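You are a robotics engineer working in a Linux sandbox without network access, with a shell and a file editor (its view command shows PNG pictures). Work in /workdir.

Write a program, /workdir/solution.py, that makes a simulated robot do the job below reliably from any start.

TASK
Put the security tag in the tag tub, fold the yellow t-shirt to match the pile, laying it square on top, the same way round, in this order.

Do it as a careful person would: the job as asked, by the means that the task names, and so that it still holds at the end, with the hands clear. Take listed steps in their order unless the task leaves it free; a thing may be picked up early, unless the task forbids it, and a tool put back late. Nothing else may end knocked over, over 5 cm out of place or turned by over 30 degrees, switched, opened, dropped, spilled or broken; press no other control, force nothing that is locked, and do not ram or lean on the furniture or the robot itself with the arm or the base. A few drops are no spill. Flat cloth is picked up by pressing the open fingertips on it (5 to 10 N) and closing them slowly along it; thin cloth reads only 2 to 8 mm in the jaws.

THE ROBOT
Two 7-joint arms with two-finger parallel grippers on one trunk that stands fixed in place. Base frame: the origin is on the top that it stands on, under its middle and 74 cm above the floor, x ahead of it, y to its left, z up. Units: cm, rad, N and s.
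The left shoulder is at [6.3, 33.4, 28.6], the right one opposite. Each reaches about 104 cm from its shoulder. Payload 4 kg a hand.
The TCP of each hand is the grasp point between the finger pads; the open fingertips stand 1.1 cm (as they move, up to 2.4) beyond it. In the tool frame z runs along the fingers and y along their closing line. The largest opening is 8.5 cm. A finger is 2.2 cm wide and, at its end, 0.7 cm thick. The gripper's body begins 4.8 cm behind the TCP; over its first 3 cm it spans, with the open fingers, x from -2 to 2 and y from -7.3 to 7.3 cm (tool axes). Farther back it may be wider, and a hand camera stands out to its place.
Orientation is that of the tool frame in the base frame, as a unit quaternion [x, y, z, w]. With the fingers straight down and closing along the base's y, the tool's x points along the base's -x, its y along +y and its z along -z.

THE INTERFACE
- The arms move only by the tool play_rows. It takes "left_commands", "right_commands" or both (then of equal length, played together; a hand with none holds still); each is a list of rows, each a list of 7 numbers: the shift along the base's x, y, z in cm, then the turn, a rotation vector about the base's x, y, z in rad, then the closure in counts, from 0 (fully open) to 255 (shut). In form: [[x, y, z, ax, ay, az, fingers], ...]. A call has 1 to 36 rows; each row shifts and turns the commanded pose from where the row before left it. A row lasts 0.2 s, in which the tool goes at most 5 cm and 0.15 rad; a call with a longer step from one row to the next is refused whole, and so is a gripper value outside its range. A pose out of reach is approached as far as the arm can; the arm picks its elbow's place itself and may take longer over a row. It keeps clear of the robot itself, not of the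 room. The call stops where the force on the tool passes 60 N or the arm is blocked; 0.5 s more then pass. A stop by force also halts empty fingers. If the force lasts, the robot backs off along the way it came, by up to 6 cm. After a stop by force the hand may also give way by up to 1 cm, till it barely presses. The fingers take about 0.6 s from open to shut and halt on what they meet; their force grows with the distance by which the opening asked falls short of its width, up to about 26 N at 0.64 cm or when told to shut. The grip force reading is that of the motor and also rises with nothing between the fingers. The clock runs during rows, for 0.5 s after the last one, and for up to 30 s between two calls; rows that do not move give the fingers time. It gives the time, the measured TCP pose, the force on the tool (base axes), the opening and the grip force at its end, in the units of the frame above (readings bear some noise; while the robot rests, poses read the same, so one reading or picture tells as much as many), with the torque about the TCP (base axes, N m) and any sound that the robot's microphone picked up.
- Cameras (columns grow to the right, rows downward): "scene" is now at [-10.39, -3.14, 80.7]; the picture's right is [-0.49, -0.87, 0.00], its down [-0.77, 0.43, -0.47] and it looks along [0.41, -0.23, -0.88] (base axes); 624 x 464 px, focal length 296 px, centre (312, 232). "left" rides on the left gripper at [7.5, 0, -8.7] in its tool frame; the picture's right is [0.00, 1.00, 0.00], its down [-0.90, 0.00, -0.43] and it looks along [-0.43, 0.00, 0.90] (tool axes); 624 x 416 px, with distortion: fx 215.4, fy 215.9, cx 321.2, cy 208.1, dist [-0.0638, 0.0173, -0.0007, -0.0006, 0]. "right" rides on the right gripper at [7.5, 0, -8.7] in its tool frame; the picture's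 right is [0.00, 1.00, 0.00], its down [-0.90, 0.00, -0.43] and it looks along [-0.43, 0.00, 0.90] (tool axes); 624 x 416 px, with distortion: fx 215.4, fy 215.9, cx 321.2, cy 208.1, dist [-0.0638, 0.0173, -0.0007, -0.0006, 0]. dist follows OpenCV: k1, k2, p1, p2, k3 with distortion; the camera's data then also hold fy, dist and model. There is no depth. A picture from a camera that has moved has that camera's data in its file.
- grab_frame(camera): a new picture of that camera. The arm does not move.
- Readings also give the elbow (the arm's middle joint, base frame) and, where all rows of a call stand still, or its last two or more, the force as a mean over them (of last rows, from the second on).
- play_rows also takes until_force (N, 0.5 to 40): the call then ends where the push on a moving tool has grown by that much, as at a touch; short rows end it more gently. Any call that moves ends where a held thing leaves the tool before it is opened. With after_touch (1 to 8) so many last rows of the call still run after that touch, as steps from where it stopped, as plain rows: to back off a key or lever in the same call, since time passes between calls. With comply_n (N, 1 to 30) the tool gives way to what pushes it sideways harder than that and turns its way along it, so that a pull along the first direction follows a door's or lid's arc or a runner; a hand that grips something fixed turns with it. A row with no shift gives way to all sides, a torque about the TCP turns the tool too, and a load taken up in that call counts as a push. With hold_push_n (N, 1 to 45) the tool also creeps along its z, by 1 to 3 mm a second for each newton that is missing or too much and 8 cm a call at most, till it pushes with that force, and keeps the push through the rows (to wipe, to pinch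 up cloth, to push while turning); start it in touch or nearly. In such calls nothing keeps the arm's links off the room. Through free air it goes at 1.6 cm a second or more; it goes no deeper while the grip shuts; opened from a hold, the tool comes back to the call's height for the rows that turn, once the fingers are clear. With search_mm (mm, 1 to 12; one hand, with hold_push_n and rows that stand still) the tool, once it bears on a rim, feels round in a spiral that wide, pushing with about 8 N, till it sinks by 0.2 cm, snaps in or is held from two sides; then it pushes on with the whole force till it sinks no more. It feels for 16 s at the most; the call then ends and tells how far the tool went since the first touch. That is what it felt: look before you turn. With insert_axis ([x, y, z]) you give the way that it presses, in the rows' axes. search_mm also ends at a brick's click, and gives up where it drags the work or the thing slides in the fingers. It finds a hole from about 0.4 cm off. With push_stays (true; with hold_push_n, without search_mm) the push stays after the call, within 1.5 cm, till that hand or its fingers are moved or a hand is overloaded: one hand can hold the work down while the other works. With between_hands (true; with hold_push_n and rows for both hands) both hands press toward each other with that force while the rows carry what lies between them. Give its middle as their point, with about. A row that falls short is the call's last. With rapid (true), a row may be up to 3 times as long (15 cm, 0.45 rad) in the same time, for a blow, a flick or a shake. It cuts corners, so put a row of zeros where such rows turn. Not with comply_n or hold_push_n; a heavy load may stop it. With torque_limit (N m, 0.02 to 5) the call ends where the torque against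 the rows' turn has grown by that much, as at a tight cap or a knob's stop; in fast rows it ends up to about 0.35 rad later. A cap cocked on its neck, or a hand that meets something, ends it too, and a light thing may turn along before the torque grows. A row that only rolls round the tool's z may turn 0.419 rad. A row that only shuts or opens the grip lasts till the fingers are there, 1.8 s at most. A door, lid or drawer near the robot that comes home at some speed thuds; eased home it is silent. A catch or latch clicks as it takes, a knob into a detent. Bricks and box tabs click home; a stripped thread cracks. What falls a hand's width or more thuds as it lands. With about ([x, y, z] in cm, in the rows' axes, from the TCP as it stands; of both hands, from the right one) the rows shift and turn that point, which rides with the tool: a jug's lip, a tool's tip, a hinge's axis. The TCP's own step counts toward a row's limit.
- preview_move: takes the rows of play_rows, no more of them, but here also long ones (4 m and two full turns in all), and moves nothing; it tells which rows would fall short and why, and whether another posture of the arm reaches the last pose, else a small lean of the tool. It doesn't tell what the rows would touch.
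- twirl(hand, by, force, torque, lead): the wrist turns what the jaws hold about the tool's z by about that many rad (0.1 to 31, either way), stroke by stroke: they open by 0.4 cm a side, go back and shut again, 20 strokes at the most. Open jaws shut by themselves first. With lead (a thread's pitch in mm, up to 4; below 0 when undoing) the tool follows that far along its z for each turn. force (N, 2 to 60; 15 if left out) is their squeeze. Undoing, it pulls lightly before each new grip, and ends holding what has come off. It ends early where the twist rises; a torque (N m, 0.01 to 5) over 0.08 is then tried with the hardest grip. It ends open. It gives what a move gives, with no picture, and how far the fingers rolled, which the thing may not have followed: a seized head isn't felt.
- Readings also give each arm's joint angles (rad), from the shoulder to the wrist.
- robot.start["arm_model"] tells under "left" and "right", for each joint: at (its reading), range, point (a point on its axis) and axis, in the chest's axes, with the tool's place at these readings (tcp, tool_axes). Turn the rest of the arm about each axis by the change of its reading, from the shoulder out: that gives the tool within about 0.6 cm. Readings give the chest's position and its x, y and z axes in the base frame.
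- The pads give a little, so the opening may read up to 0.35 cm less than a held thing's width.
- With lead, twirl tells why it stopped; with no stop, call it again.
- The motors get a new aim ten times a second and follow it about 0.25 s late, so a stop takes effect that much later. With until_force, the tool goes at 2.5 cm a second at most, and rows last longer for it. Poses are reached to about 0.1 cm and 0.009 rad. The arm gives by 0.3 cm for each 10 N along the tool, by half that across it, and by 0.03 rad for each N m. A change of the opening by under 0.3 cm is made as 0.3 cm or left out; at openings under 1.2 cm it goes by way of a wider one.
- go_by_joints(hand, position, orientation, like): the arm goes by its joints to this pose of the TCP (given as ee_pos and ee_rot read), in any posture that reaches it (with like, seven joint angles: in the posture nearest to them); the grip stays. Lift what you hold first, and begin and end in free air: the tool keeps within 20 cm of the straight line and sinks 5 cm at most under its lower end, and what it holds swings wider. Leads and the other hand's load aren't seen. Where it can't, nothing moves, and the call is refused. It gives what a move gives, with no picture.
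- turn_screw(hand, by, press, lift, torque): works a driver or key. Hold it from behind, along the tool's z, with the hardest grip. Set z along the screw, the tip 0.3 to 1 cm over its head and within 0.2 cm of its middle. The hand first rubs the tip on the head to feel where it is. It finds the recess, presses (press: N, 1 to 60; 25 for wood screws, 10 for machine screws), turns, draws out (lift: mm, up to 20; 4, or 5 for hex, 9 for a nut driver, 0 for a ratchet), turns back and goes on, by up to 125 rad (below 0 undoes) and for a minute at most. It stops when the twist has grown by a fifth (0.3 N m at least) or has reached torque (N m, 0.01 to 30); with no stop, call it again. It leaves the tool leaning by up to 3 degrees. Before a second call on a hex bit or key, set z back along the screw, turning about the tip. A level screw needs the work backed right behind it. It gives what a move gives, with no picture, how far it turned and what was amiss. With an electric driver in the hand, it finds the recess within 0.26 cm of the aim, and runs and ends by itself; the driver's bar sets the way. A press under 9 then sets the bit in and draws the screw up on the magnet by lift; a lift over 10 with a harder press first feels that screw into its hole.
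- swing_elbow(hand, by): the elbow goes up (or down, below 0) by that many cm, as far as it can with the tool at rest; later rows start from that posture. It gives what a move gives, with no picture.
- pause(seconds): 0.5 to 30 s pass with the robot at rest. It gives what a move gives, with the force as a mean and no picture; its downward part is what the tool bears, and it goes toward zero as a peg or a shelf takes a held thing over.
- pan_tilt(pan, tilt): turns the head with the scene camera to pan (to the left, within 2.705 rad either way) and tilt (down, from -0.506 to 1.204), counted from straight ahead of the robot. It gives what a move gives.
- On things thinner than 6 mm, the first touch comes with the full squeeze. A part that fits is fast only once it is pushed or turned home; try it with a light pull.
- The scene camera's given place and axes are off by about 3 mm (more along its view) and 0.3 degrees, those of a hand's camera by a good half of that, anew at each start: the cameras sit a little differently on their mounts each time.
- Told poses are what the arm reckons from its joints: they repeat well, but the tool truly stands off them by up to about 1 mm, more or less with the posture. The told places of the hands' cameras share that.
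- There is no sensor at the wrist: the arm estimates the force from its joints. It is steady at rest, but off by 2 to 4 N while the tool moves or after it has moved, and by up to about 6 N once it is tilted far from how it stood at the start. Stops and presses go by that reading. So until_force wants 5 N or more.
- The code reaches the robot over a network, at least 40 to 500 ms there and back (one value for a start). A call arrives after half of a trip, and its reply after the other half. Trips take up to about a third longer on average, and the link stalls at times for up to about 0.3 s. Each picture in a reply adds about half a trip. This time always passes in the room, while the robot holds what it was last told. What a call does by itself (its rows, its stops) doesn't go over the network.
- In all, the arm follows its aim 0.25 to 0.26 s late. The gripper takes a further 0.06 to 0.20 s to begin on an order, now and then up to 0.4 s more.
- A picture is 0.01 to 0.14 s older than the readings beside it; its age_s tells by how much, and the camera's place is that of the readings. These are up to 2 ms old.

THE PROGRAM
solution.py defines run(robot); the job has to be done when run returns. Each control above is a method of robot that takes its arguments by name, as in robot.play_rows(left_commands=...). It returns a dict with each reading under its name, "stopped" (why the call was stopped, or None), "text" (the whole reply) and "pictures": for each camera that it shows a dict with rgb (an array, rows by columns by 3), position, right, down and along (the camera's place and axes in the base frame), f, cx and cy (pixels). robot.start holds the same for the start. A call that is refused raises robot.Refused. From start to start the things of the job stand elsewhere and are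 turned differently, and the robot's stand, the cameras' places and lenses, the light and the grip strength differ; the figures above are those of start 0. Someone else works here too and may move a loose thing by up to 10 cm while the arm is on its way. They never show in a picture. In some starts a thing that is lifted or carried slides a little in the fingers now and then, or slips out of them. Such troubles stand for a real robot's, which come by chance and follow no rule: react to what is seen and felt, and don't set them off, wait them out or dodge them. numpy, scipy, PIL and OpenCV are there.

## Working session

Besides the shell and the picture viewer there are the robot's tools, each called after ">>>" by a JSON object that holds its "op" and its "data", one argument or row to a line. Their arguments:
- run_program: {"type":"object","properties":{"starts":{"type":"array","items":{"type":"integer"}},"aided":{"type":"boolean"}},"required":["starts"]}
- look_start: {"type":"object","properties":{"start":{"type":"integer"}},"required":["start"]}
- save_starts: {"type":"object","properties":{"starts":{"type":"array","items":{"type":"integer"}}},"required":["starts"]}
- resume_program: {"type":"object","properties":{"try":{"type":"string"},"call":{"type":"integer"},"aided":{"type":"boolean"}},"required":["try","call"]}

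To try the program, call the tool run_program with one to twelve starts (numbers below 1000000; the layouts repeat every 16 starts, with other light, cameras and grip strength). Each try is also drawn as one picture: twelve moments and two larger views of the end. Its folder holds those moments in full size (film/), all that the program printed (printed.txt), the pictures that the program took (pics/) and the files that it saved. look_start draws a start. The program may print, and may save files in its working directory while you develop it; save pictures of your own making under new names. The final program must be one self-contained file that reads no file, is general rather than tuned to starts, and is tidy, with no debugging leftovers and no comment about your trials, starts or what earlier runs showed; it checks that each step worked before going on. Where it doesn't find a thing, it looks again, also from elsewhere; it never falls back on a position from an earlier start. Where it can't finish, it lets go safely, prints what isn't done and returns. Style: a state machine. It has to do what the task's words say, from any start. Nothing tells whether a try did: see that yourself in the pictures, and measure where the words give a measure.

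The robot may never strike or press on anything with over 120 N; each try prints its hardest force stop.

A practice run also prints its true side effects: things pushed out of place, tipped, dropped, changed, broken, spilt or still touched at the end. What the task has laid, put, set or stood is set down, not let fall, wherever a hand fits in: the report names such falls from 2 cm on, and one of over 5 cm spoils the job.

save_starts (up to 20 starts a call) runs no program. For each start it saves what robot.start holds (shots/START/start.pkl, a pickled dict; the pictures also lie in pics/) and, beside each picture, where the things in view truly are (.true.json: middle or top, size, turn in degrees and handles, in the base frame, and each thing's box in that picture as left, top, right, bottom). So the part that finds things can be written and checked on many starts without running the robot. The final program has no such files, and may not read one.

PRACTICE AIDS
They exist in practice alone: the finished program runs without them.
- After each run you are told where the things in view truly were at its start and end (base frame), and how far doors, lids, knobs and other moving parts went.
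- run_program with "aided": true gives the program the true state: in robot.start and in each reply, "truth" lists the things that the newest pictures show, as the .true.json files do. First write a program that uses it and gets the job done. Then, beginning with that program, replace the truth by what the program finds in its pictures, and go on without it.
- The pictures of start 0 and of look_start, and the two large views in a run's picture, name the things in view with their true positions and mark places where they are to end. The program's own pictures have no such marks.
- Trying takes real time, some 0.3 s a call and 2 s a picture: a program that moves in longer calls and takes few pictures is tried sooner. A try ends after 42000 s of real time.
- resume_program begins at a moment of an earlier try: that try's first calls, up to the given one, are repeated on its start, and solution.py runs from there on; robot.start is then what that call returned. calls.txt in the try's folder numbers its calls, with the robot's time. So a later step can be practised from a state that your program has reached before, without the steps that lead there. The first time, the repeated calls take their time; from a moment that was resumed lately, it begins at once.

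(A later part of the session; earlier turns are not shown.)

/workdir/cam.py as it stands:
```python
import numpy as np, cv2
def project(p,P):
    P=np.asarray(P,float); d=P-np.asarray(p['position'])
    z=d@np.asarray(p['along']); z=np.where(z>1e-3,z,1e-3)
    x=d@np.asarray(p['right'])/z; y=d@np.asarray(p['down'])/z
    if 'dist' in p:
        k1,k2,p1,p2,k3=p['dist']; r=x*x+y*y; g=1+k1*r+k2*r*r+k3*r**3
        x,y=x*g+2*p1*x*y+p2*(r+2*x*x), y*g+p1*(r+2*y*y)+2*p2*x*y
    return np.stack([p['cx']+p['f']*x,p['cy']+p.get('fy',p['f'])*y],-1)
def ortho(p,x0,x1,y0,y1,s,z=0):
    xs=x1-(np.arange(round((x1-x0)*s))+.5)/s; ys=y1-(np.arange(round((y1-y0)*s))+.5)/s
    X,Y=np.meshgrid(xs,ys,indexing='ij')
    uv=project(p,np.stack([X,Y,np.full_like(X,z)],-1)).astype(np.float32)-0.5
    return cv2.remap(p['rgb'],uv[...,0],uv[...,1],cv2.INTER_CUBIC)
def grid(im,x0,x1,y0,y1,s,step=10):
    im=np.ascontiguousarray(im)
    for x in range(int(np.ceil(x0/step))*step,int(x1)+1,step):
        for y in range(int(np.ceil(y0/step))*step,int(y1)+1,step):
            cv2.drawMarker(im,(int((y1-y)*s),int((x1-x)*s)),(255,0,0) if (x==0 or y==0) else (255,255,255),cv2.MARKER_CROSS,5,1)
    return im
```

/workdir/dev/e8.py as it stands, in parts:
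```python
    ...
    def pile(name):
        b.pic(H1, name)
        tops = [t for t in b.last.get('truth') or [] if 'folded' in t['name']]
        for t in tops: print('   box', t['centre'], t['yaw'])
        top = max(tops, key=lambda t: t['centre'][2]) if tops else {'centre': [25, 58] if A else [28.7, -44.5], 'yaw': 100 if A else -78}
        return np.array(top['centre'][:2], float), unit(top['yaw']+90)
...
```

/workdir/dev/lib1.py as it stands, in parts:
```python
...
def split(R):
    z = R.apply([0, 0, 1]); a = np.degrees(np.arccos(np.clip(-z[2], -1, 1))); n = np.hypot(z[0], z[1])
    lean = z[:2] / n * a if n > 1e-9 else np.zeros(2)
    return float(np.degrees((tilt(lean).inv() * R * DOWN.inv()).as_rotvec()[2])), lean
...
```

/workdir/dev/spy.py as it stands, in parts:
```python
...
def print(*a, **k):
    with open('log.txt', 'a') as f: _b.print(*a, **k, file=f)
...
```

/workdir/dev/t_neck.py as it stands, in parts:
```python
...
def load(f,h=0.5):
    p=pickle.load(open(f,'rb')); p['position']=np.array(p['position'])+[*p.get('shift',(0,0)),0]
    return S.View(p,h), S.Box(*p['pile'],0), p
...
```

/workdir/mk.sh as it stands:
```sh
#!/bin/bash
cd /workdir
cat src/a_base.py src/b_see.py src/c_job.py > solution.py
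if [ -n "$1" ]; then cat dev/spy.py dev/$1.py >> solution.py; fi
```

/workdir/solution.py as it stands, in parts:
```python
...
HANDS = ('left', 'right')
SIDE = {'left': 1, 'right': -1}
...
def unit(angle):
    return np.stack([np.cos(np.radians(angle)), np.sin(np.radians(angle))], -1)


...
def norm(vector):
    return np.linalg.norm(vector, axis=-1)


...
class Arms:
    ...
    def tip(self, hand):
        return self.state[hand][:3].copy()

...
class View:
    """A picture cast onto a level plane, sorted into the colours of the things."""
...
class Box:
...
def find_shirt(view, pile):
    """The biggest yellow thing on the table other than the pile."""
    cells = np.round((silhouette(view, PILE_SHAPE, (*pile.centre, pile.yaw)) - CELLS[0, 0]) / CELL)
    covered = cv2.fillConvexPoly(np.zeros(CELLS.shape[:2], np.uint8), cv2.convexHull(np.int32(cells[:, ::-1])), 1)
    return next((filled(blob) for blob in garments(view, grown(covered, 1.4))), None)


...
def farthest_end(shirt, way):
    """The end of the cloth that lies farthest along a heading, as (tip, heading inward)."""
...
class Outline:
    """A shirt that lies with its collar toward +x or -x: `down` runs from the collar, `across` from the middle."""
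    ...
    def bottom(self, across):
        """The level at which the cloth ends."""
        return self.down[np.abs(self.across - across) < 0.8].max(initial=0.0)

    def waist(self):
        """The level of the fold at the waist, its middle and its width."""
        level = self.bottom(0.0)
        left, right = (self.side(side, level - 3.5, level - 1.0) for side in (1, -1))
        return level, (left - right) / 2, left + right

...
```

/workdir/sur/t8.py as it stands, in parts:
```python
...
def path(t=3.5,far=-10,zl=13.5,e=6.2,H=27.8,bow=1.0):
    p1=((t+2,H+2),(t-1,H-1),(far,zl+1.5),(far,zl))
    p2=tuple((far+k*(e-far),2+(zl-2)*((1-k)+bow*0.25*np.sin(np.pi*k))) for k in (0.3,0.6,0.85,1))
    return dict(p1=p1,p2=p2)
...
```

View /workdir/v/m.png

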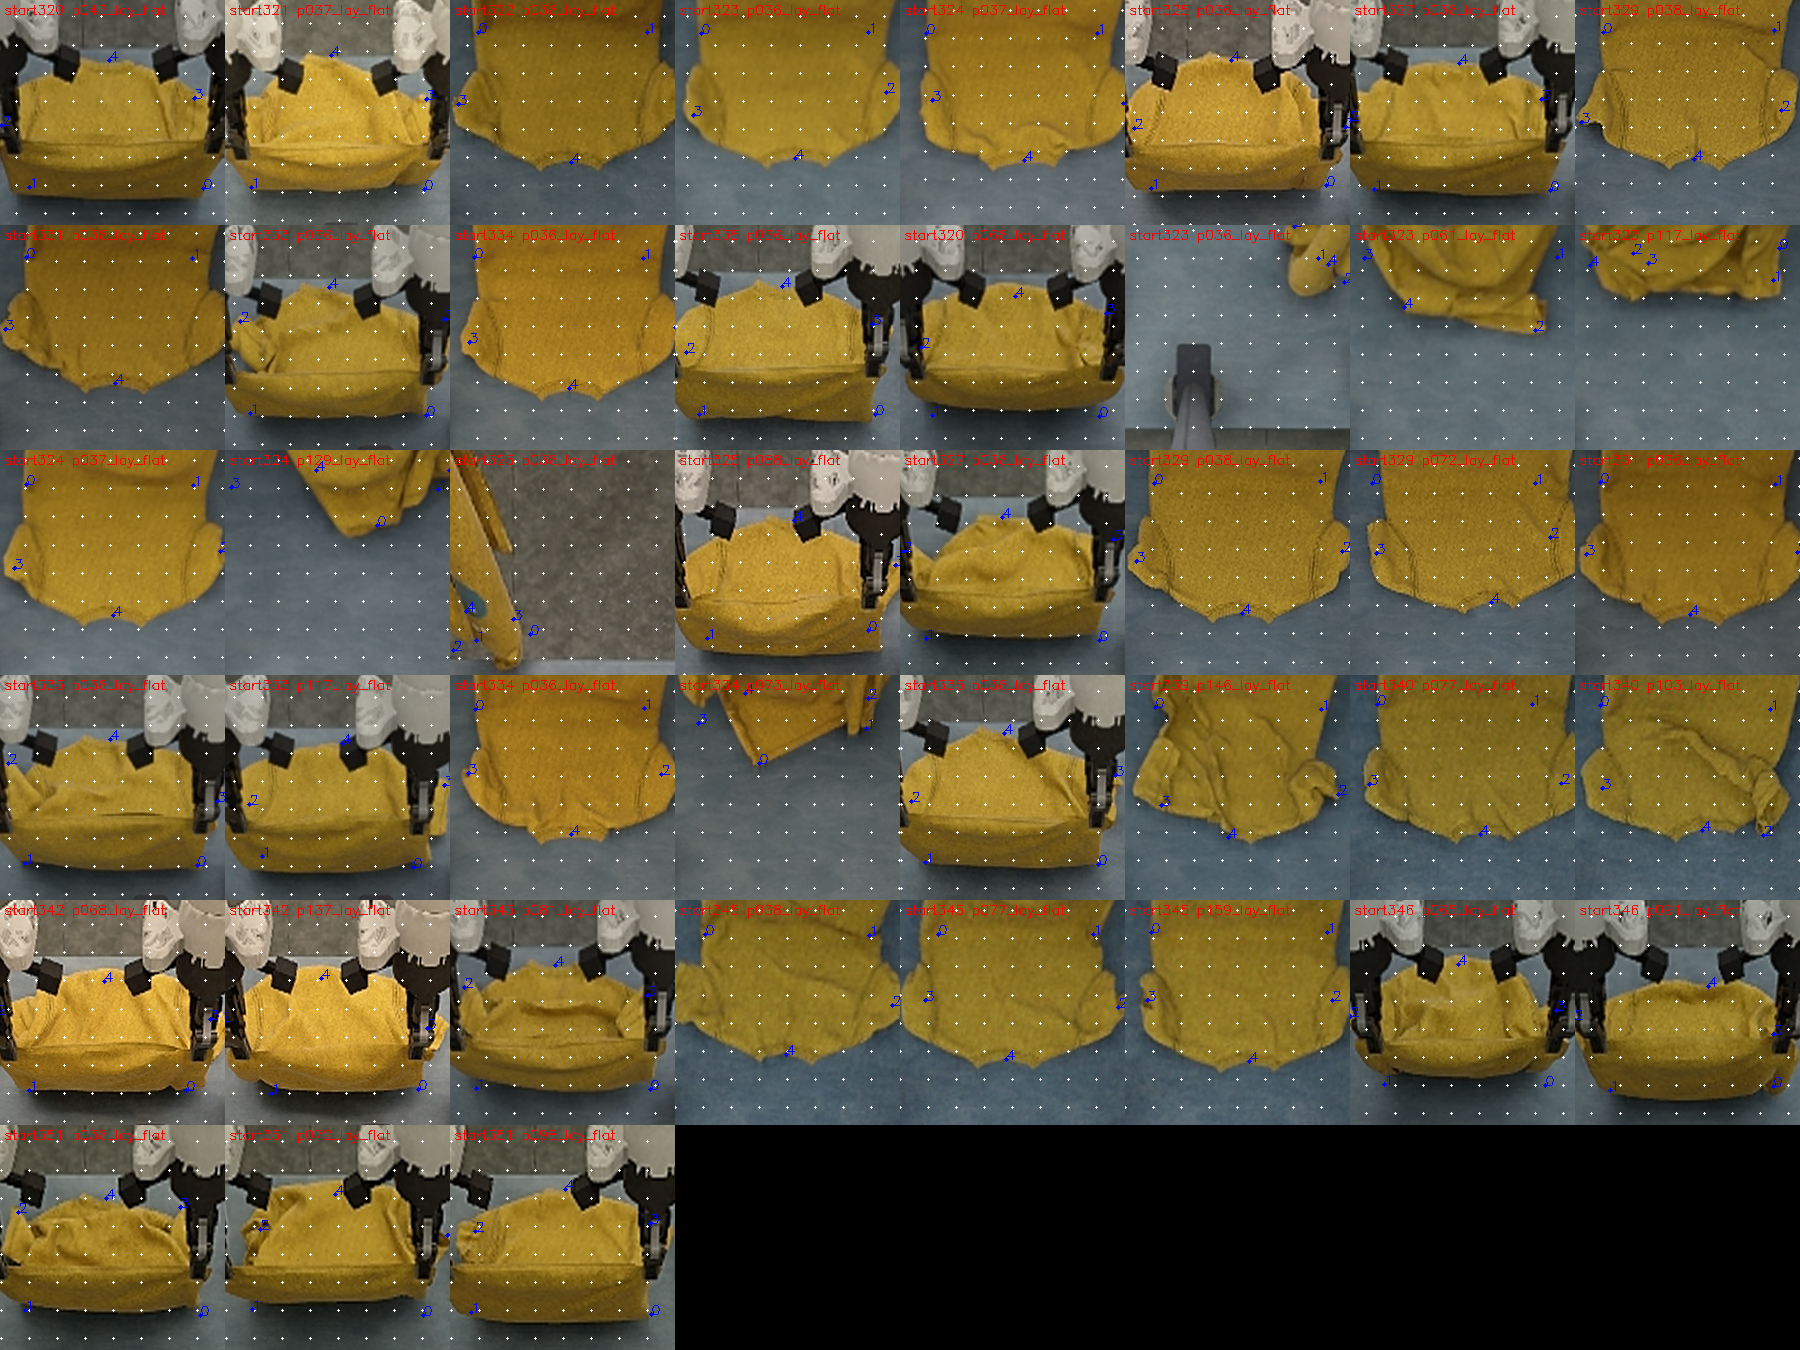

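```bash
cd /workdir; cat > dev/t_flat2.py <<'EOF'
import sys,glob,pickle,re; sys.path.insert(0,'..'); sys.path.insert(0,'.')
from solution import *
def V(f,h=0.5):
    p=dict(pickle.load(open(f,'rb'))); p['position']=np.array(p['position'])+[*p.get('shift',(0,0)),0]; return p,View(p,h)
R=[]
for run in sys.argv[1:]:
  for d in sorted(glob.glob(f'runs/{run}_*'),key=lambda d:int(d.split('start')[1])):
    fs=sorted(glob.glob(d+'/p*.pkl'))
    for i,f in enumerate(fs):
        if not f.endswith('lay_flat.pkl') or 'take_waist' not in fs[min(i+1,len(fs)-1)]: continue
        p,v=V(f); pile=Box(*p['pile'],0); col=np.sign(unit(pile.yaw)[0]); way=-col
        if col>0: continue
        m=find_shirt(v,pile); o=Outline(m,way); hx=p['tips']['left'][0]; land=hx+way*24
        nearE=np.mean([o.collar-o.bottom(a) for a in (-10,0,10)])-land
        q,w=V(fs[i+1]); o2=Outline(find_shirt(w,pile),way); F=np.mean([o2.collar-o2.bottom(a) for a in (-10,0,10)])-land
        T=[t for t in q['truth'] if 'own_corners' in t][0]; hem=np.mean([c[0] for c in T['own_corners'][:2]])-land
        hv=np.nan
        if i+2<len(fs) and ('check_halved' in fs[i+2] or 'fetch' in fs[i+2]): hv=Outline(find_shirt(V(fs[i+2])[1],pile),col).waist()[0]
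        R.append((o.collar-land,nearE,F,hem,hem-F,hv,F-(o.collar-land)/2)); print(f[5:8],d[-3:],np.round(R[-1],1))
R=np.array(R); print(np.corrcoef(R[:,1],R[:,6])[0,1],np.polyfit(R[:,1],R[:,6],1)); ok=np.isfinite(R[:,5]); print(np.corrcoef(R[ok,4],R[ok,5])[0,1],np.polyfit(R[ok,4],R[ok,5],1))
EOF
python dev/t_flat2.py 017 019 022 024
```

```text
017 rt0 [ -0.9 -22.1 -21.4  -3.4  18.   24.  -20.9]
017 rt1 [ -1.8 -23.9 -22.3  -3.8  18.5  24.2 -21.4]
017 rt5 [ -1.2 -22.9 -20.9  -3.8  17.1  23.4 -20.3]
017 rt7 [ -1.  -23.9 -22.3  -3.5  18.9  23.8 -21.8]
017 t12 [  0.6 -23.8 -21.1  -1.8  19.4  23.6 -21.4]
017 t13 [ -1.6 -24.1 -22.5  -4.1  18.3  24.6 -21.7]
017 t15 [  0.6 -22.5 -20.4  -1.7  18.7  24.2 -20.7]
019 320 [ -1.2 -25.2 -21.2   0.7  21.9  22.  -20.6]
019 321 [ -0.2 -23.6 -19.1   1.4  20.5  21.8 -19. ]
019 325 [ -0.2 -23.8 -18.8   1.   19.8  24.  -18.7]
019 327 [ -1.8 -24.3 -20.7   0.5  21.2  22.4 -19.8]
019 333 [ -1.4 -24.1 -20.1   0.3  20.3  24.2 -19.4]
019 335 [ -0.8 -24.3 -20.5   1.   21.6  22.2 -20.1]
022 320 [ -1.  -22.5 -19.3  -0.6  18.7  23.8 -18.8]
022 325 [ -2.6 -26.3 -22.8  -1.6  21.2  22.  -21.5]
022 327 [ -2.2 -23.1 -19.7  -0.9  18.9   nan -18.6]
022 333 [ -1.8 -24.2 -21.1  -0.1  20.9  23.8 -20.2]
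022 333 [ -2.8 -24.9 -21.5  -2.5  19.   22.4 -20.1]
022 335 [ -0.2 -23.9 -19.3   1.2  20.5  22.8 -19.2]
024 342 [ -2.6 -24.  -20.9  -0.8  20.1   nan -19.6]
024 342 [ -2.2 -24.  -20.8  -2.8  18.   24.  -19.7]
024 343 [ -1.6 -23.4 -20.6  -0.5  20.2   nan -19.8]
024 346 [ -0.6 -21.  -17.1   0.2  17.4  23.4 -16.8]
024 346 [ -4.6 -25.1 -22.6  -3.8  18.8  22.  -20.3]
024 351 [ -3.2 -23.  -20.7  -2.3  18.4  25.7 -19.1]
024 351 [ -0.4 -21.6 -18.1   0.5  18.6  25.  -17.9]
024 351 [ -2.2 -25.2 -21.5  -0.3  21.2  22.2 -20.4]
0.5604532866645014 [ 0.58017179 -6.15149064]
-0.5897932231585256 [-0.45348242 32.21321588]
```

```bash
cd /workdir; python - <<'EOF'
import pickle,glob
f=sorted(glob.glob('runs/024_start345/p*_inspect.pkl'))[-1]
p=pickle.load(open(f,'rb'))
for t in p['truth']: print({k:v for k,v in t.items() if k!='box'})
EOF
ls runs/024_start345 | grep -v pkl; tail -25 runs/024_start345/printed.txt 2>/dev/null | cut -c1-400; cat runs/024_start345/report* 2>/dev/null | cut -c1-600
```

```text
{'name': 'security tag', 'centre': [19.9, 19.2, 1.5], 'size': [5.6, 2.2, 2.1], 'yaw': -41.0, 'tilt': 0, 'foot_top_z': [0.4, 2.5]}
{'name': 'tag tub', 'top': [19.9, 19.2, 0.4], 'size': [10.4, 10.4], 'yaw': -90.0}
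{'name': 'yellow t-shirt', 'centre': [28.9, -44.9, 7.8], 'corners': [[17.4, -40.5, 8.8], [21.6, -54.6, 9.5], [42.0, -49.1, 7.6], [35.8, -33.8, 7.5]], 'top_z': 10.7, 'own_corners': [[37.4, -41.1, 7.2], [36.5, -42.2, 6.6], [29.7, -41.9, 6.3], [33.0, -47.5, 7.3]], 'lies_open': 0.25, 'neck': [39.3, -43.2, 6.7]}
{'name': 'folded yellow t-shirt', 'centre': [29.5, -45.3, 5.2], 'size': [18.9, 22.9, 2.1], 'yaw': -71.0, 'tilt': 0, 'foot_top_z': [4.2, 6.2]}
{'name': 'folded yellow t-shirt', 'centre': [30.1, -45.8, 3.1], 'size': [18.9, 22.9, 2.1], 'yaw': -70.0, 'tilt': 0, 'foot_top_z': [1.8, 4.3]}
{'name': 'folded yellow t-shirt', 'centre': [30.2, -45.3, 1.0], 'size': [18.9, 22.9, 2.1], 'yaw': -70.0, 'tilt': 0, 'foot_top_z': [-0.2, 2.2]}
calls.txt
film
film.png
log.txt
pics
printed.txt
solution.py
```

```bash
cd /workdir; grep -n "FOLD =\|SWING =\|FINISH =\|SHIFT =\|LAG =\|HEM_DOWN =" src_022/c_job.py src_019/c_job.py | cut -c1-70; grep -n -A3 "above, \*landing" src_022/c_job.py; python meas.py 022 | grep -v -- '--$'; python meas.py 019| grep -v -- '--$'; cat dev/t_checks2.py | head -30
```

```text
src_022/c_job.py:9:    HEM_DOWN = {-1: 0.6, 1: 2.0}    # how far below
src_022/c_job.py:10:    SHIFT = {-1: 1.1, 1: 0.3}   # how far toward i
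src_022/c_job.py:13:    FOLD = (9.7, 9.9)           # how far from the
src_022/c_job.py:14:    SWING = (10.8, 12.8)        # how far it goes 
src_022/c_job.py:15:    FINISH = (6.5, 7.2)         # how far it comes
src_022/c_job.py:19:    LAG = (0.0, 0.9)            # how far the clot
src_019/c_job.py:9:    HEM_DOWN = 0.2              # how far below the
src_019/c_job.py:10:    FOLD = 9.2                  # from the shirt's
src_019/c_job.py:15:    FINISH = 6.0                # where the pinche
src_019/c_job.py:16:    SHIFT = 1.0                 # toward the colla
567:        above, *landing = over((-7.5, 32.5), (-6.5, 30.3), (-2.5, 24.7), (swing - 2, 17.5), (swing, 15.0))
568-        rolling = over(*((swing - share * (swing + finish), z)
569-                         for share, z in ((0.3, 11.8), (0.6, 8.0), (0.85, 4.4), (1, 2.2))))
570-        start, level = self.arms.tip(hand)[:2], self.arms.lean(hand)
320 A co 10.3 8.1 ci 10.1 -8.5 wo -11.4 5.1 wi -11.2 -8.5 | neck 11.4 -0.7 mid -1.2 -1.0 top 11.4 est -0.6 0.4 3 | 23.8 -1.4 4.0
323 B co 13.3 6.1 ci 6.3 -9.0 wo -13.0 7.8 wi -14.7 -8.4 | neck -7.1 -4.5 mid -1.4 -1.9 top 12.6 est 0.3 0.1 1 | 19.6 1.1 3.2
325 A co 10.4 8.1 ci 9.7 -10.1 wo -10.2 7.2 wi -10.1 -8.6 | neck 10.4 -0.5 mid -0.4 -0.5 top 10.4 est -0.8 0.5 4 | 22.0 -0.4 -0.2
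329 B co 9.7 9.0 ci 10.2 -8.5 wo -10.7 7.2 wi -10.1 -7.9 | neck 10.4 1.2 mid -0.2 -0.3 top 10.6 est 0.2 0.6 -1 | 21.0 -0.3 1.4
331 B co 11.4 7.7 ci 10.2 -9.4 wo -10.6 6.0 wi -8.6 -9.0 | neck 10.7 0.9 mid 0.2 -0.9 top 10.2 est 0.5 0.3 -1 | 22.0 -0.3 0.8
333 A co 10.8 7.5 ci 9.8 -8.6 wo -10.9 5.8 wi -10.9 -9.2 | neck 10.8 -0.9 mid -0.6 -1.4 top 10.1 est -0.8 -0.0 1 | 22.4 0.2 1.8
335 A co 12.1 7.4 ci 9.7 -9.1 wo -11.9 7.5 wi -9.5 -9.1 | neck 10.7 2.2 mid -1.0 -0.3 top 10.1 est -0.7 0.5 2 | 23.0 -0.3 3.4
320 A co 11.0 8.0 ci 10.1 -8.0 wo -8.1 10.3 wi -10.7 -6.3 | neck 10.6 0.3 mid -0.5 1.1 top 10.8 est -0.6 0.4 2 | 22.0 0.1 0.8
321 A co 8.2 8.9 ci 9.3 -8.9 wo -10.6 8.4 wi -10.2 -7.7 | neck 9.9 -0.5 mid -1.2 0.0 top 12.3 est -0.8 0.0 2 | 21.8 1.1 2.2 6.5
322 B co 10.1 9.3 ci 10.9 -8.2 wo -10.1 5.8 wi -8.7 -8.0 | neck 11.4 1.5 mid 0.7 0.2 top 10.7 est 0.9 0.0 1 | 22.0 -0.7 1.6
323 B co 10.4 9.5 ci 11.1 -8.5 wo -9.6 4.8 wi -9.4 -8.3 | neck 10.9 -0.4 mid 0.1 -0.3 top 11.2 est 0.2 0.1 1 | 21.2 -0.5 2.2 6.5
324 B co 12.1 9.1 ci 11.7 -7.0 wo -10.0 7.5 wi -8.9 -7.1 | neck 11.6 2.1 mid 0.8 0.6 top 10.1 est 0.2 0.4 -1 | 21.8 0.5 1.8
325 A co 10.3 9.2 ci 10.0 -9.2 wo -8.3 12.0 wi -10.7 -5.6 | neck 11.1 0.2 mid -0.4 1.1 top 10.4 est -0.8 0.5 2 | 23.8 0.4 2.6
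327 A co 10.7 8.4 ci 9.1 -8.9 wo -11.3 7.7 wi -10.8 -7.3 | neck 10.9 0.7 mid -1.1 0.2 top 11.0 est -0.9 0.2 2 | 22.4 -0.6 2.6 6.5
331 B co 11.4 9.6 ci 11.9 -6.7 wo -9.0 6.0 wi -8.9 -7.0 | neck 11.5 0.9 mid 0.9 0.4 top 10.9 est 0.5 0.3 -1 | 21.4 0.5 0.8
333 A co 13.7 5.3 ci 9.5 -9.4 wo -10.7 7.7 wi -11.4 -6.6 | neck 11.6 0.1 mid -0.8 0.1 top 11.4 est -0.6 0.3 2 | 24.2 0.0 4.4
335 A co 9.4 9.6 ci 9.6 -8.6 wo -10.9 6.4 wi -10.9 -6.8 | neck 10.7 0.7 mid -0.6 0.3 top 12.3 est -0.7 0.6 2 | 22.2 -0.3 1.6 6.5
import sys,glob,pickle,numpy as np
sys.path.insert(0,'/workdir'); import solution as S
def load(f,h=0.5):
    p=pickle.load(open(f,'rb')); p['position']=np.array(p['position'])+[*p.get('shift',(0,0)),0]
    return S.View(p,h), (S.Box(*p['pile'],0) if p.get('pile') else None), p
for run in sys.argv[1:]:
  for d in sorted(glob.glob(f'runs/{run}_*'),key=lambda d:int(d.split('start')[1])):
    out=[d[14:]]
    for f in sorted(glob.glob(f'{d}/p*.pkl')):
        st=f.split('/')[-1][5:-4]
        try:
          if st=='plan_lane':
            v,pile,p=load(f,0.0); b=S.find_pile(v); out.append('pile '+(f'{b.misfit:.2f} {b.yaw:.0f}' if b else 'None'))
          if st=='lay_flat':
            v,pile,p=load(f); m=S.find_shirt(v,pile); out.append(f'face{S.area(v.print_on(m)):.0f}')
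          if st=='take_waist':
            v,pile,p=load(f); m=S.find_shirt(v,pile); col=np.sign(S.unit(pile.yaw)[0]); o=S.Outline(m,-col); l,mi,w=o.waist()
            out.append(f'W {l:.1f} {w:.1f} {o.bottom(mi+11)-o.bottom(mi-11):.1f} {o.doubled(18,26)}')
          if st in('take_side','check_halved'):
            v,pile,p=load(f); m=S.find_shirt(v,pile); col=np.sign(S.unit(pile.yaw)[0]); o=S.Outline(m,col); mark=v.print_on(m); l,mi,w=o.waist()
            out.append(f'H {l:.1f} {w:.1f} {o.bottom(mi+11)-o.bottom(mi-11):.1f} {o.doubled(20.6,24.8)} pr{S.area(mark):.0f} {S.norm(S.CELLS[mark].mean(0)-o.spot(mi,15.3)):.1f}')
          if st=='inspect':
            v,pile,p=load(f,8.3)
            if v.eye[0]<-5 and v.eye[2]>75: continue
            blob=S.garment_at(v,pile.centre); mark=v.print_on(blob,True); axes=S.unit(pile.yaw+np.array([0,90])).T
            P=(S.CELLS[mark]-pile.centre)@axes; B=(S.CELLS[blob]-pile.centre)@axes
            out.append(f'I {B.min(0).round(1)} {B.max(0).round(1)} pr{S.area(mark):.0f} {P.mean(0).round(1)} t{abs(S.wrap(2*S.heading(np.linalg.eigh(np.cov(P.T))[1][:,0])))/2:.0f} {S.fault_of_fold(v,pile)}')
        except Exception as e: out.append(f'{st} EXC {e}')
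    print(' | '.join(out))
```

```bash
cd /workdir; awk '/^== change_ends/{c++} c==1' runs/024_start337/log.txt | head -14 | cut -c1-190; echo; tail -42 runs/024_start344/log.txt | cut -c1-230 | grep -v "^      pile"
```

```text
== change_ends
#25 t=64.4 real=177   l [30.0,18.3,2.0] 190 [0,0] F3 w0.28 q[0.7,0.5,0.2,2.4,-0.3,0.3,-0.4] n7
      shirt hem [[29.6, -3.4, 0.2], [30.4, 12.5, 0.1]] slv [[31.3, 19.7, 1.9], [40.5, -4.0, -5.8]] neck [31.3, 16.4, 0.1] top 6.6 open 0.27
      pile [9.9, 51.8]165 [9.8, 53.0]166 [9.2, 52.4]163
#26 t=66.7 real=158   l [30.0,20.6,11.1] 190 [0,0] F1 w2.81 q[0.8,0.2,0.3,2.3,-0.1,0.6,-0.5] n7
      shirt hem [[29.6, -3.4, 0.3], [30.4, 12.3, 0.1]] slv [[30.6, 21.8, 10.0], [40.3, -3.6, -6.6]] neck [31.2, 16.2, 0.2] top 13.6 open 0.26
#27 t=70.7 real=208   l [39.9,58.0,28.0] 195 [0,0] F1 w2.84 q[-0.2,0.3,0.6,1.6,-0.2,1.3,0.6] n16
      shirt hem [[50.5, 79.3, -73.8], [56.2, 56.3, -73.9]] slv [[54.9, 39.4, -73.3], [41.8, 78.5, -72.4]] neck [43.1, 53.8, -73.1] top -69.2 open 0.39
== take_sleeve
#28 t=None real=4 grab_frame scene
take_sleeve: the shirt is not to be seen
#29 t=73.2 real=4   l [40.0,58.0,28.0] 195 [0,0] F1 w4.08 q[-0.2,0.3,0.6,1.6,-0.2,1.3,0.6] n6 r [40.0,-57.9,28.1] 165 [0,0] F4 w4.08 q[-1.1,0.4,-0.7,1.5,0.2,1.3,0.2] n6
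== take_sleeve
#30 t=None real=2 grab_frame scene

      shirt hem [[40.6, 0.3, 41.0], [40.7, 16.0, 36.9]] slv [[47.0, 19.8, 8.2], [41.7, -3.0, 8.7]] neck [37.1, 7.9, 0.2] top 42.9 open 0.16
#68 t=190.1 real=27   l [39.6,19.6,41.0] 179 [0,-1] F9 w0.29 q[0.2,0.1,-0.2,1.3,-0.0,1.7,-0.4] n14 ERR13.1 r [39.7,-0.0,41.3] 180 [0,1] F10 w0.44 q[0.6,0.4,-0.4,0.9,0.2,1.8,-0.9] n14 ERR12.9
      TEXT stopped in row 2 (right hand): the force on the tool changed by as much as was asked; the commanded pose now lies on the row's line, as far along as the tool got left joints allow a turn about the tool's z of: [3.491, -
      shirt hem [[40.6, -0.1, 41.1], [40.0, 16.4, 36.4]] slv [[41.1, 25.1, 7.3], [37.6, -5.9, 8.7]] neck [40.6, 6.7, 0.2] top 43.0 open 0.16
open_out: stopped in row 2 (right hand): the force on the tool changed by as much as was asked; the commanded pose now lies on the row's line, as far along as the tool got
== regather
#69 t=192.9 real=61   l [39.6,19.5,41.0] 179 [0,-2] F3 w4.11 q[0.2,0.1,-0.2,1.3,-0.0,1.7,-0.4] n6
      shirt hem [[40.6, -0.4, 41.1], [42.1, 12.2, 32.5]] slv [[44.8, 20.1, 4.9], [38.3, -6.9, 8.8]] neck [40.7, 4.0, 0.0] top 42.9 open 0.15
#70 t=194.1 real=24   r [34.2,-2.0,41.9] 180 [0,0] F14 w0.44 q[0.6,0.3,-0.4,1.1,0.1,1.8,-0.9] n3
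      shirt hem [[35.0, -2.0, 41.8], [40.0, 10.9, 33.1]] slv [[43.5, 15.9, 5.7], [26.0, -7.9, 10.0]] neck [33.8, 2.4, 0.4] top 43.7 open 0.17
#71 t=195.9 real=40   l [44.0,28.6,37.8] 184 [0,-1] F2 w4.08 q[0.1,0.2,-0.1,1.4,0.0,1.6,-0.2] n15 ERR30.7
      TEXT stopped in row 7 (right hand): the held thing left the tool; the commanded pose is now the measured one left joints allow a turn about the tool's z of: [3.316, -2.967] | stopped in row 7 (right hand): the held thing lef
      shirt hem [[40.2, 23.6, -14.5], [38.1, 15.2, -28.8]] slv [[36.9, 14.9, -11.8], [23.8, 13.9, 1.2]] neck [36.1, 6.7, 0.2] top 4.3 open 0.25
going by the joints, since stopped in row 7 (right hand): the held thing left the tool; the commanded pose is now the measured one
#72 t=198.4 real=43 go_by_joints  l [40.0,58.0,27.9] 195 [0,0] F1 w4.08 q[-0.6,0.3,0.0,1.5,-0.0,1.3,0.4]
      shirt hem [[39.8, 21.3, -73.8], [37.4, 3.7, -73.8]] slv [[30.9, 13.7, -72.9], [47.1, 24.2, -72.5]] neck [35.5, 15.3, -69.2] top -67.4 open 0.25
== trail
#73 t=202.4 real=9   r [30.0,19.7,49.4] 180 [10,17] F3 w0.0 q[1.0,0.5,-0.4,0.6,0.3,1.7,-1.2] n17
trail: the shirt slipped
== regather
#74 t=206.0 real=8   l [40.0,58.0,28.0] 195 [0,0] F1 w4.08 q[-0.6,0.3,0.0,1.5,-0.0,1.3,0.4] n6 r [30.0,19.8,49.4] 180 [10,17] F3 w4.08 q[1.0,0.5,-0.4,0.6,0.3,1.7,-1.2] n6
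#75 t=206.9 real=3   l [40.0,58.0,28.1] 195 [0,0] F2 w4.08 q[-0.6,0.3,0.0,1.5,-0.0,1.3,0.4] n1
#76 t=212.1 real=13   r [40.1,-58.2,28.0] 165 [0,-1] F2 w4.08 q[-0.5,0.3,0.2,1.5,-0.0,1.3,0.4] n19
#77 t=None real=2 grab_frame scene
== take_off
CRASH Traceback (most recent call last):
  File "solution.py", line 1497, in spied
    try: job.run()
         ~~~~~~~^^
  File "solution.py", line 748, in run
    state = getattr(self, state)()
  File "solution.py", line 1495, in wrapped
    spy.state = n; print('==', n); return f()
                                          ~^^
  File "solution.py", line 1359, in take_off
    hand, (forward, inward) = self.near, self.pile_axes()
                                         ~~~~~~~~~~~~~~^^
  File "solution.py", line 1009, in pile_axes
    askew = wrap(2 * self.home.yaw) / 2
                     ^^^^^^^^^^^^^
AttributeError: 'NoneType' object has no attribute 'yaw'
```

```bash
cd /workdir; grep -n -B2 -A12 "== regather" runs/024_start338/log.txt | cut -c1-200 | head -40; grep -A8 "^== take_tag" runs/024_start338/log.txt | cut -c1-150 | head -14; python hangv.py 024 take_sleeve:1,take_sleeve:2,take_sleeve:10 3 400 25 338; cp v/m.png v/m1.png;  grep -A8 "== regather" runs/024_start339/log.txt | cut -c1-330 | head -12
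```

```text
56-      shirt hem [[31.3, 5.5, 0.2], [33.0, 9.5, 0.2]] slv [[35.1, 4.2, 0.8], [26.4, 19.0, 0.1]] neck [20.3, 4.4, 1.0] top 10.1 open 0.19
57-trail: forced slip
58:== regather
59-#31 t=84.8 real=6   l [40.0,58.0,28.0] 195 [0,0] F2 w4.17 q[-0.4,0.3,0.4,1.5,-0.1,1.3,0.5] n6 r [29.9,10.9,49.5] 190 [4,8] F2 w4.09 q[1.4,0.4,0.7,0.6,-0.4,2.0,-0.7] n6
60-#32 t=89.9 real=14   r [40.0,-57.9,28.1] 165 [0,0] F4 w4.09 q[0.1,0.4,1.1,1.6,-0.3,1.4,0.7] n18
61-#33 t=None real=2 grab_frame scene
62-== take_sleeve
63-#34 t=None real=2 grab_frame scene
64-#35 t=95.4 real=10   r [39.9,12.7,15.2] 206 [0,0] F3 w5.0 q[1.2,0.8,0.6,1.3,-0.4,1.3,-0.2] n17
65-#36 t=99.4 real=40   r [39.8,12.7,0.2] 206 [0,0] F2 w0.0 q[1.2,1.0,0.5,1.4,-0.5,0.9,-0.1] n13
66-#37 t=101.6 real=15   r [42.0,13.1,9.4] 206 [0,0] F3 w2.87 q[1.2,0.9,0.6,1.3,-0.5,1.2,-0.1] n7
67-#38 t=106.7 real=12   r [40.0,-57.9,28.1] 165 [0,0] F2 w2.87 q[0.1,0.4,1.1,1.6,-0.3,1.4,0.7] n18
68-== take_sleeve
69-#39 t=None real=2 grab_frame scene
70-#40 t=111.9 real=11   r [39.9,12.7,15.2] 207 [0,0] F3 w5.0 q[1.3,0.8,0.6,1.3,-0.4,1.2,-0.2] n17
== take_tag
#4 t=14.0 real=13   r [3.5,20.0,15.0] 283 [-20,32] F4 w4.93 q[1.2,0.4,-0.2,2.1,-1.2,0.4,1.5] n24
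#5 t=None real=3 grab_frame right
#6 t=20.0 real=14   r [1.6,23.4,1.6] 277 [-20,32] F7 w0.0 q[1.3,0.8,-0.1,2.0,-2.1,0.4,2.3] n13
      security tag [0.4, 22.3, 1.0] -69.0 tilt 0
#7 t=23.6 real=9   r [1.6,23.2,15.0] 276 [-20,32] F4 w5.0 q[1.4,0.5,-0.1,2.0,-1.2,0.4,1.4] n7
      security tag [0.2, 22.3, 1.1] -69.0 tilt 0
== survey
#8 t=29.2 real=11   l [40.0,58.0,28.1] 195 [0,0] F1 w8.5 q[-0.5,0.3,0.2,1.5,-0.1,1.3,0.4] n24 r [40.0,-58.0,28.0] 165 [0,0] F4 w5.0 q[0.1,0.4,1.0,1.6,
--
== take_tag
#11 t=36.2 real=11   l [1.8,19.5,15.1] 111 [-18,28] F3 w5.0 q[0.9,0.3,-0.6,2.2,-0.1,1.1,-0.2] n21
#12 t=None real=4 grab_frame left
#13 t=42.0 real=13   l [0.3,22.5,1.2] 100 [12,22] F3 w2.13 q[1.8,0.7,-0.4,2.5,0.4,0.5,-1.1] n15
== regather
#36 t=103.8 real=47   r [25.1,-20.9,44.0] 270 [-16,0] F3 w4.09 q[0.1,0.0,-0.3,1.4,-0.1,2.0,1.1] n6
      shirt hem [[25.2, 7.3, 44.1], [28.9, 0.3, 17.6]] slv [[30.5, 10.8, 0.1], [18.7, 6.5, 10.9]] neck [21.9, 4.6, 2.4] top 45.4 open 0.11
#37 t=105.3 real=27   l [34.0,4.3,42.1] 90 [0,0] F3 w0.49 q[0.7,0.2,-0.1,1.2,0.0,1.8,0.8] n4
      shirt hem [[34.2, 6.2, 42.2], [40.6, 1.4, 16.0]] slv [[31.3, 10.8, 0.1], [27.5, 5.5, 8.9]] neck [25.7, 3.9, 2.0] top 43.5 open 0.12
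#38 t=106.6 real=56   r [25.1,-20.8,43.9] 270 [-21,-2] F3 w4.09 q[-0.1,0.1,-0.5,1.4,-0.1,2.1,1.1] n19 ERR43.0
      TEXT None right hand out of reach, approached as far as the arm can: row 3 (row 3: joint 6 at its end (1 is at the shoulder); short by 0.1 cm and 0.052 rad) | right joints allow a turn about the tool's z of: [4.189, -1.92]
      shirt hem [[34.1, 6.2, 42.2], [38.8, 0.5, 15.7]] slv [[31.3, 10.8, 0.1], [27.0, 5.3, 9.0]] neck [25.8, 3.8, 1.9] top 43.6 open 0.12
going by the joints, since a hand stopped 43.1 cm short
--
== regather
#93 t=285.9 real=53   r [42.7,-23.6,41.2] 270 [0,0] F1 w4.0 q[-0.4,0.2,-0.9,1.2,0.2,1.7,1.1] n6
```

View /workdir/v/m1.png

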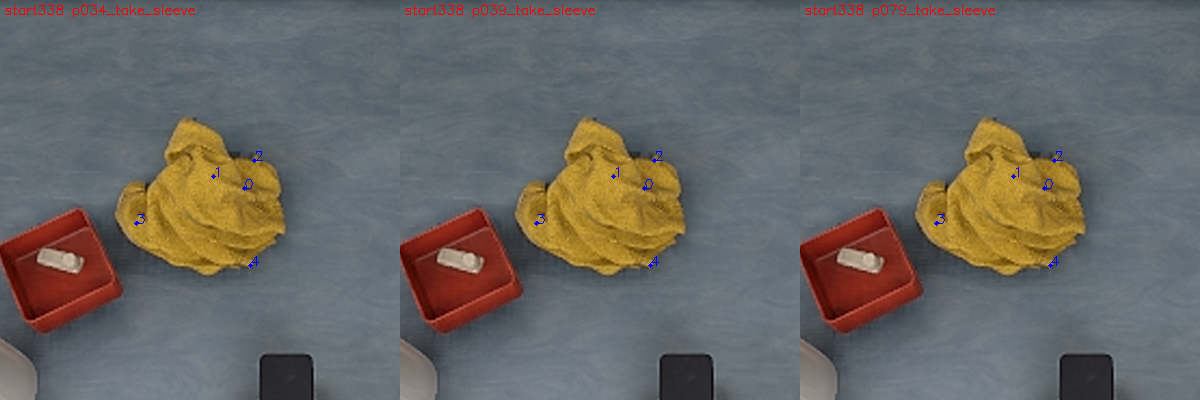

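```bash
cd /workdir; cat > hook.py <<'EOF'
import sys,glob,re,ast,numpy as np
tot=0
for d in sorted(glob.glob('runs/0[12]*')):
    try: L=open(d+'/log.txt').read().split('\n')
    except: continue
    st=''; w={'l':8,'r':8}
    for i,l in enumerate(L):
        if l.startswith('== '): st=l[3:]
        if not l.startswith('#'): continue
        rel=[]
        for m in re.finditer(r' ([lr]) (\[.*?\]) (\d+) (\[.*?\]) F(\d+) w([\d.]+)',l):
            h=m[1]; nw=float(m[6]); p=np.array(ast.literal_eval(m[2]))
            if 0.09<w[h]<1.3 and nw>2.2 and 'tag' not in st and p[2]<22: rel.append((h,p,nw))
            w[h]=nw
        if not rel: continue
        nx=[x for x in L[i+1:i+3] if 'shirt hem' in x]
        if not nx: continue
        top=float(re.search(r'top ([-\d.]+)',nx[0])[1]); tot+=len(rel)
        for h,p,nw in rel:
            if top>p[2]-1.0: print(d[5:],st,l.split()[0],h,p,nw,'top',top)
print(tot)
EOF
python hook.py
```

```text
015_start1 lay_on_pile #71 l [29.9 10.4  7. ] 5.0 top 8.7
015_start1 lay_on_pile #71 r [29.9 -9.7  7. ] 5.0 top 8.7
015_start13 lay_on_pile #69 l [30.  19.6  7. ] 4.91 top 7.4
015_start13 lay_on_pile #69 r [30.  -0.5  7.1] 4.97 top 7.4
015_start13 take_other_sleeve #78 l [30.1  9.5  7.2] 5.0 top 8.5
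015_start13 take_other_sleeve #87 l [30.   9.6  7. ] 5.0 top 7.7
015_start4 lay_on_pile #75 l [ 40.7 -35.7  17.8] 2.73 top 20.0
015_start4 lay_on_pile #75 r [ 41.3 -46.2  17.9] 2.73 top 20.0
015_start6 lay_on_pile #75 l [30.  19.6  7. ] 4.96 top 8.8
015_start6 lay_on_pile #75 r [30.  -0.3  6.9] 4.99 top 8.8
015_start6 take_other_sleeve #84 l [30.   9.7  7. ] 4.99 top 7.8
015_start8 take_other_sleeve #82 l [30.   9.8  7. ] 4.99 top 9.4
015_start9 lay_flat #36 l [55.   3.9 11. ] 2.72 top 10.9
015_start9 lay_flat #36 r [ 55.  -24.4  10.8] 2.72 top 10.9
015_start9 take_other_sleeve #76 r [ 30.  -10.3   7. ] 4.93 top 11.3
015_start9 take_other_sleeve #85 r [ 30.  -10.3   7. ] 5.0 top 8.5
024_start337 change_ends #26 l [30.  20.6 11.1] 2.81 top 13.6
625
```

```bash
cd /workdir; ./mk.sh; cat > dev/t_tail.py <<'EOF'
import sys,glob,pickle,re; sys.path.insert(0,'..'); sys.path.insert(0,'.')
from solution import *
from hangv import tile
from stage import sheet
def V(f,h=0.5):
    p=dict(pickle.load(open(f,'rb'))); p['position']=np.array(p['position'])+[*p.get('shift',(0,0)),0]; return p,View(p,h)
N=['h0','h1','c2','c3','nk']; ims=[]
for run in sys.argv[1:]:
  for d in sorted(glob.glob(f'runs/{run}_*'),key=lambda d:int(d.split('start')[1])):
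    fs=sorted(glob.glob(d+'/p*.pkl')); out=[]
    for i,f in enumerate(fs):
        if not f.endswith('take_other_sleeve.pkl'): continue
        p,v=V(f); pile=Box(*p['pile'],0); hand=min(HANDS,key=lambda h:abs(p['tips'][h][2]-22.5)); tip=p['tips'][hand]
        m=find_shirt(v,pile); T=[t for t in p['truth'] if 'own_corners' in t]
        if m is None or not T: out.append('none'); continue
        P=np.array(T[0]['own_corners']+[T[0]['neck']]); e,_=farthest_end(m,-90*SIDE[hand])
        a=norm(P-tip); b=norm(P[:,:2]-e)+P[:,2].clip(0)*.5
        out.append(f"{hand[0]}:{N[a.argmin()]}({a.min():.0f})>{N[b.argmin()]}({b.min():.0f}) {norm(e-tip[:2]):.0f}"+('*' if i+1<len(fs) and 'take_corners' in fs[i+1] else ''))
    print(d[-3:],' | '.join(out))
EOF
python dev/t_tail.py 024
```

```text
336 l:c3(6)>h1(2) 14 | r:c2(13)>c3(1) 13 | l:c3(1)>c2(3) 10 | r:nk(3)>h1(5) 5 | l:h1(4)>c3(1) 24* | l:nk(3)>h0(2) 19 | r:h0(2)>nk(4) 23* | r:c2(13)>c3(1) 15 | l:c3(1)>h1(2) 34* | l:nk(3)>h1(1) 30*
337 l:c2(2)>c3(5) 22
338 
339 r:c2(5)>c3(1) 29* | l:h0(2)>nk(7) 32* | l:c3(2)>c2(4) 27* | l:h0(1)>c2(3) 32* | l:c3(1)>h1(4) 34* | l:nk(2)>h1(3) 31* | l:c2(6)>h0(7) 30* | l:h1(22)>c2(1) 15 | r:c2(2)>c3(1) 27*
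340 r:c2(2)>c3(2) 28* | r:h1(3)>c3(2) 27* | r:c2(1)>c3(2) 33* | r:h1(3)>c3(5) 19 | l:c3(3)>c2(1) 24* | l:h1(12)>c3(0) 22
342 l:c2(2)>h0(1) 22 | r:h0(1)>nk(2) 30 | r:h0(1)>c2(5) 34* | r:c3(3)>c2(3) 32* | l:c2(16)>c3(0) 27* | l:h1(2)>nk(6) 33* | l:c2(1)>c3(2) 37*
343 l:c2(2)>c3(2) 31* | l:h1(2)>c3(1) 35* | l:c2(1)>c3(5) 34* | l:c2(3)>c3(2) 25* | l:nk(3)>c3(10) 10 | r:h1(8)>c3(3) 10 | l:nk(6)>h1(12) 17 | r:h1(5)>nk(5) 29*
344 l:c2(8)>h0(1) 8 | r:h0(3)>c2(1) 26* | r:c3(2)>c2(2) 30*
345 r:c2(2)>c3(1) 30* | r:nk(12)>c3(4) 8 | l:c3(2)>c2(1) 27* | r:c3(15)>h1(2) 14 | r:c2(2)>c3(3) 15 | l:c3(3)>c2(2) 11 | r:c2(3)>c3(1) 31*
346 l:c2(3)>h0(1) 22 | r:h0(2)>nk(6) 29* | r:c3(2)>c2(2) 33* | r:c3(8)>c2(3) 11 | l:c2(3)>h0(3) 18 | r:h0(1)>nk(3) 24*
347 r:c2(2)>c3(2) 27 | r:h1(17)>c3(2) 13 | l:c3(2)>c2(8) 19 | r:c2(5)>h0(1) 28* | r:c3(3)>h1(2) 27* | r:nk(3)>h0(1) 27* | r:c3(2)>h0(2) 11 | l:h1(8)>c3(1) 21 | r:c3(1)>c2(3) 28* | r:h0(2)>c2(2) 32*
351 l:c2(2)>c3(2) 29* | l:c2(3)>c3(2) 31* | l:h0(9)>c2(2) 4 | l:c3(3)>nk(16) 16
```

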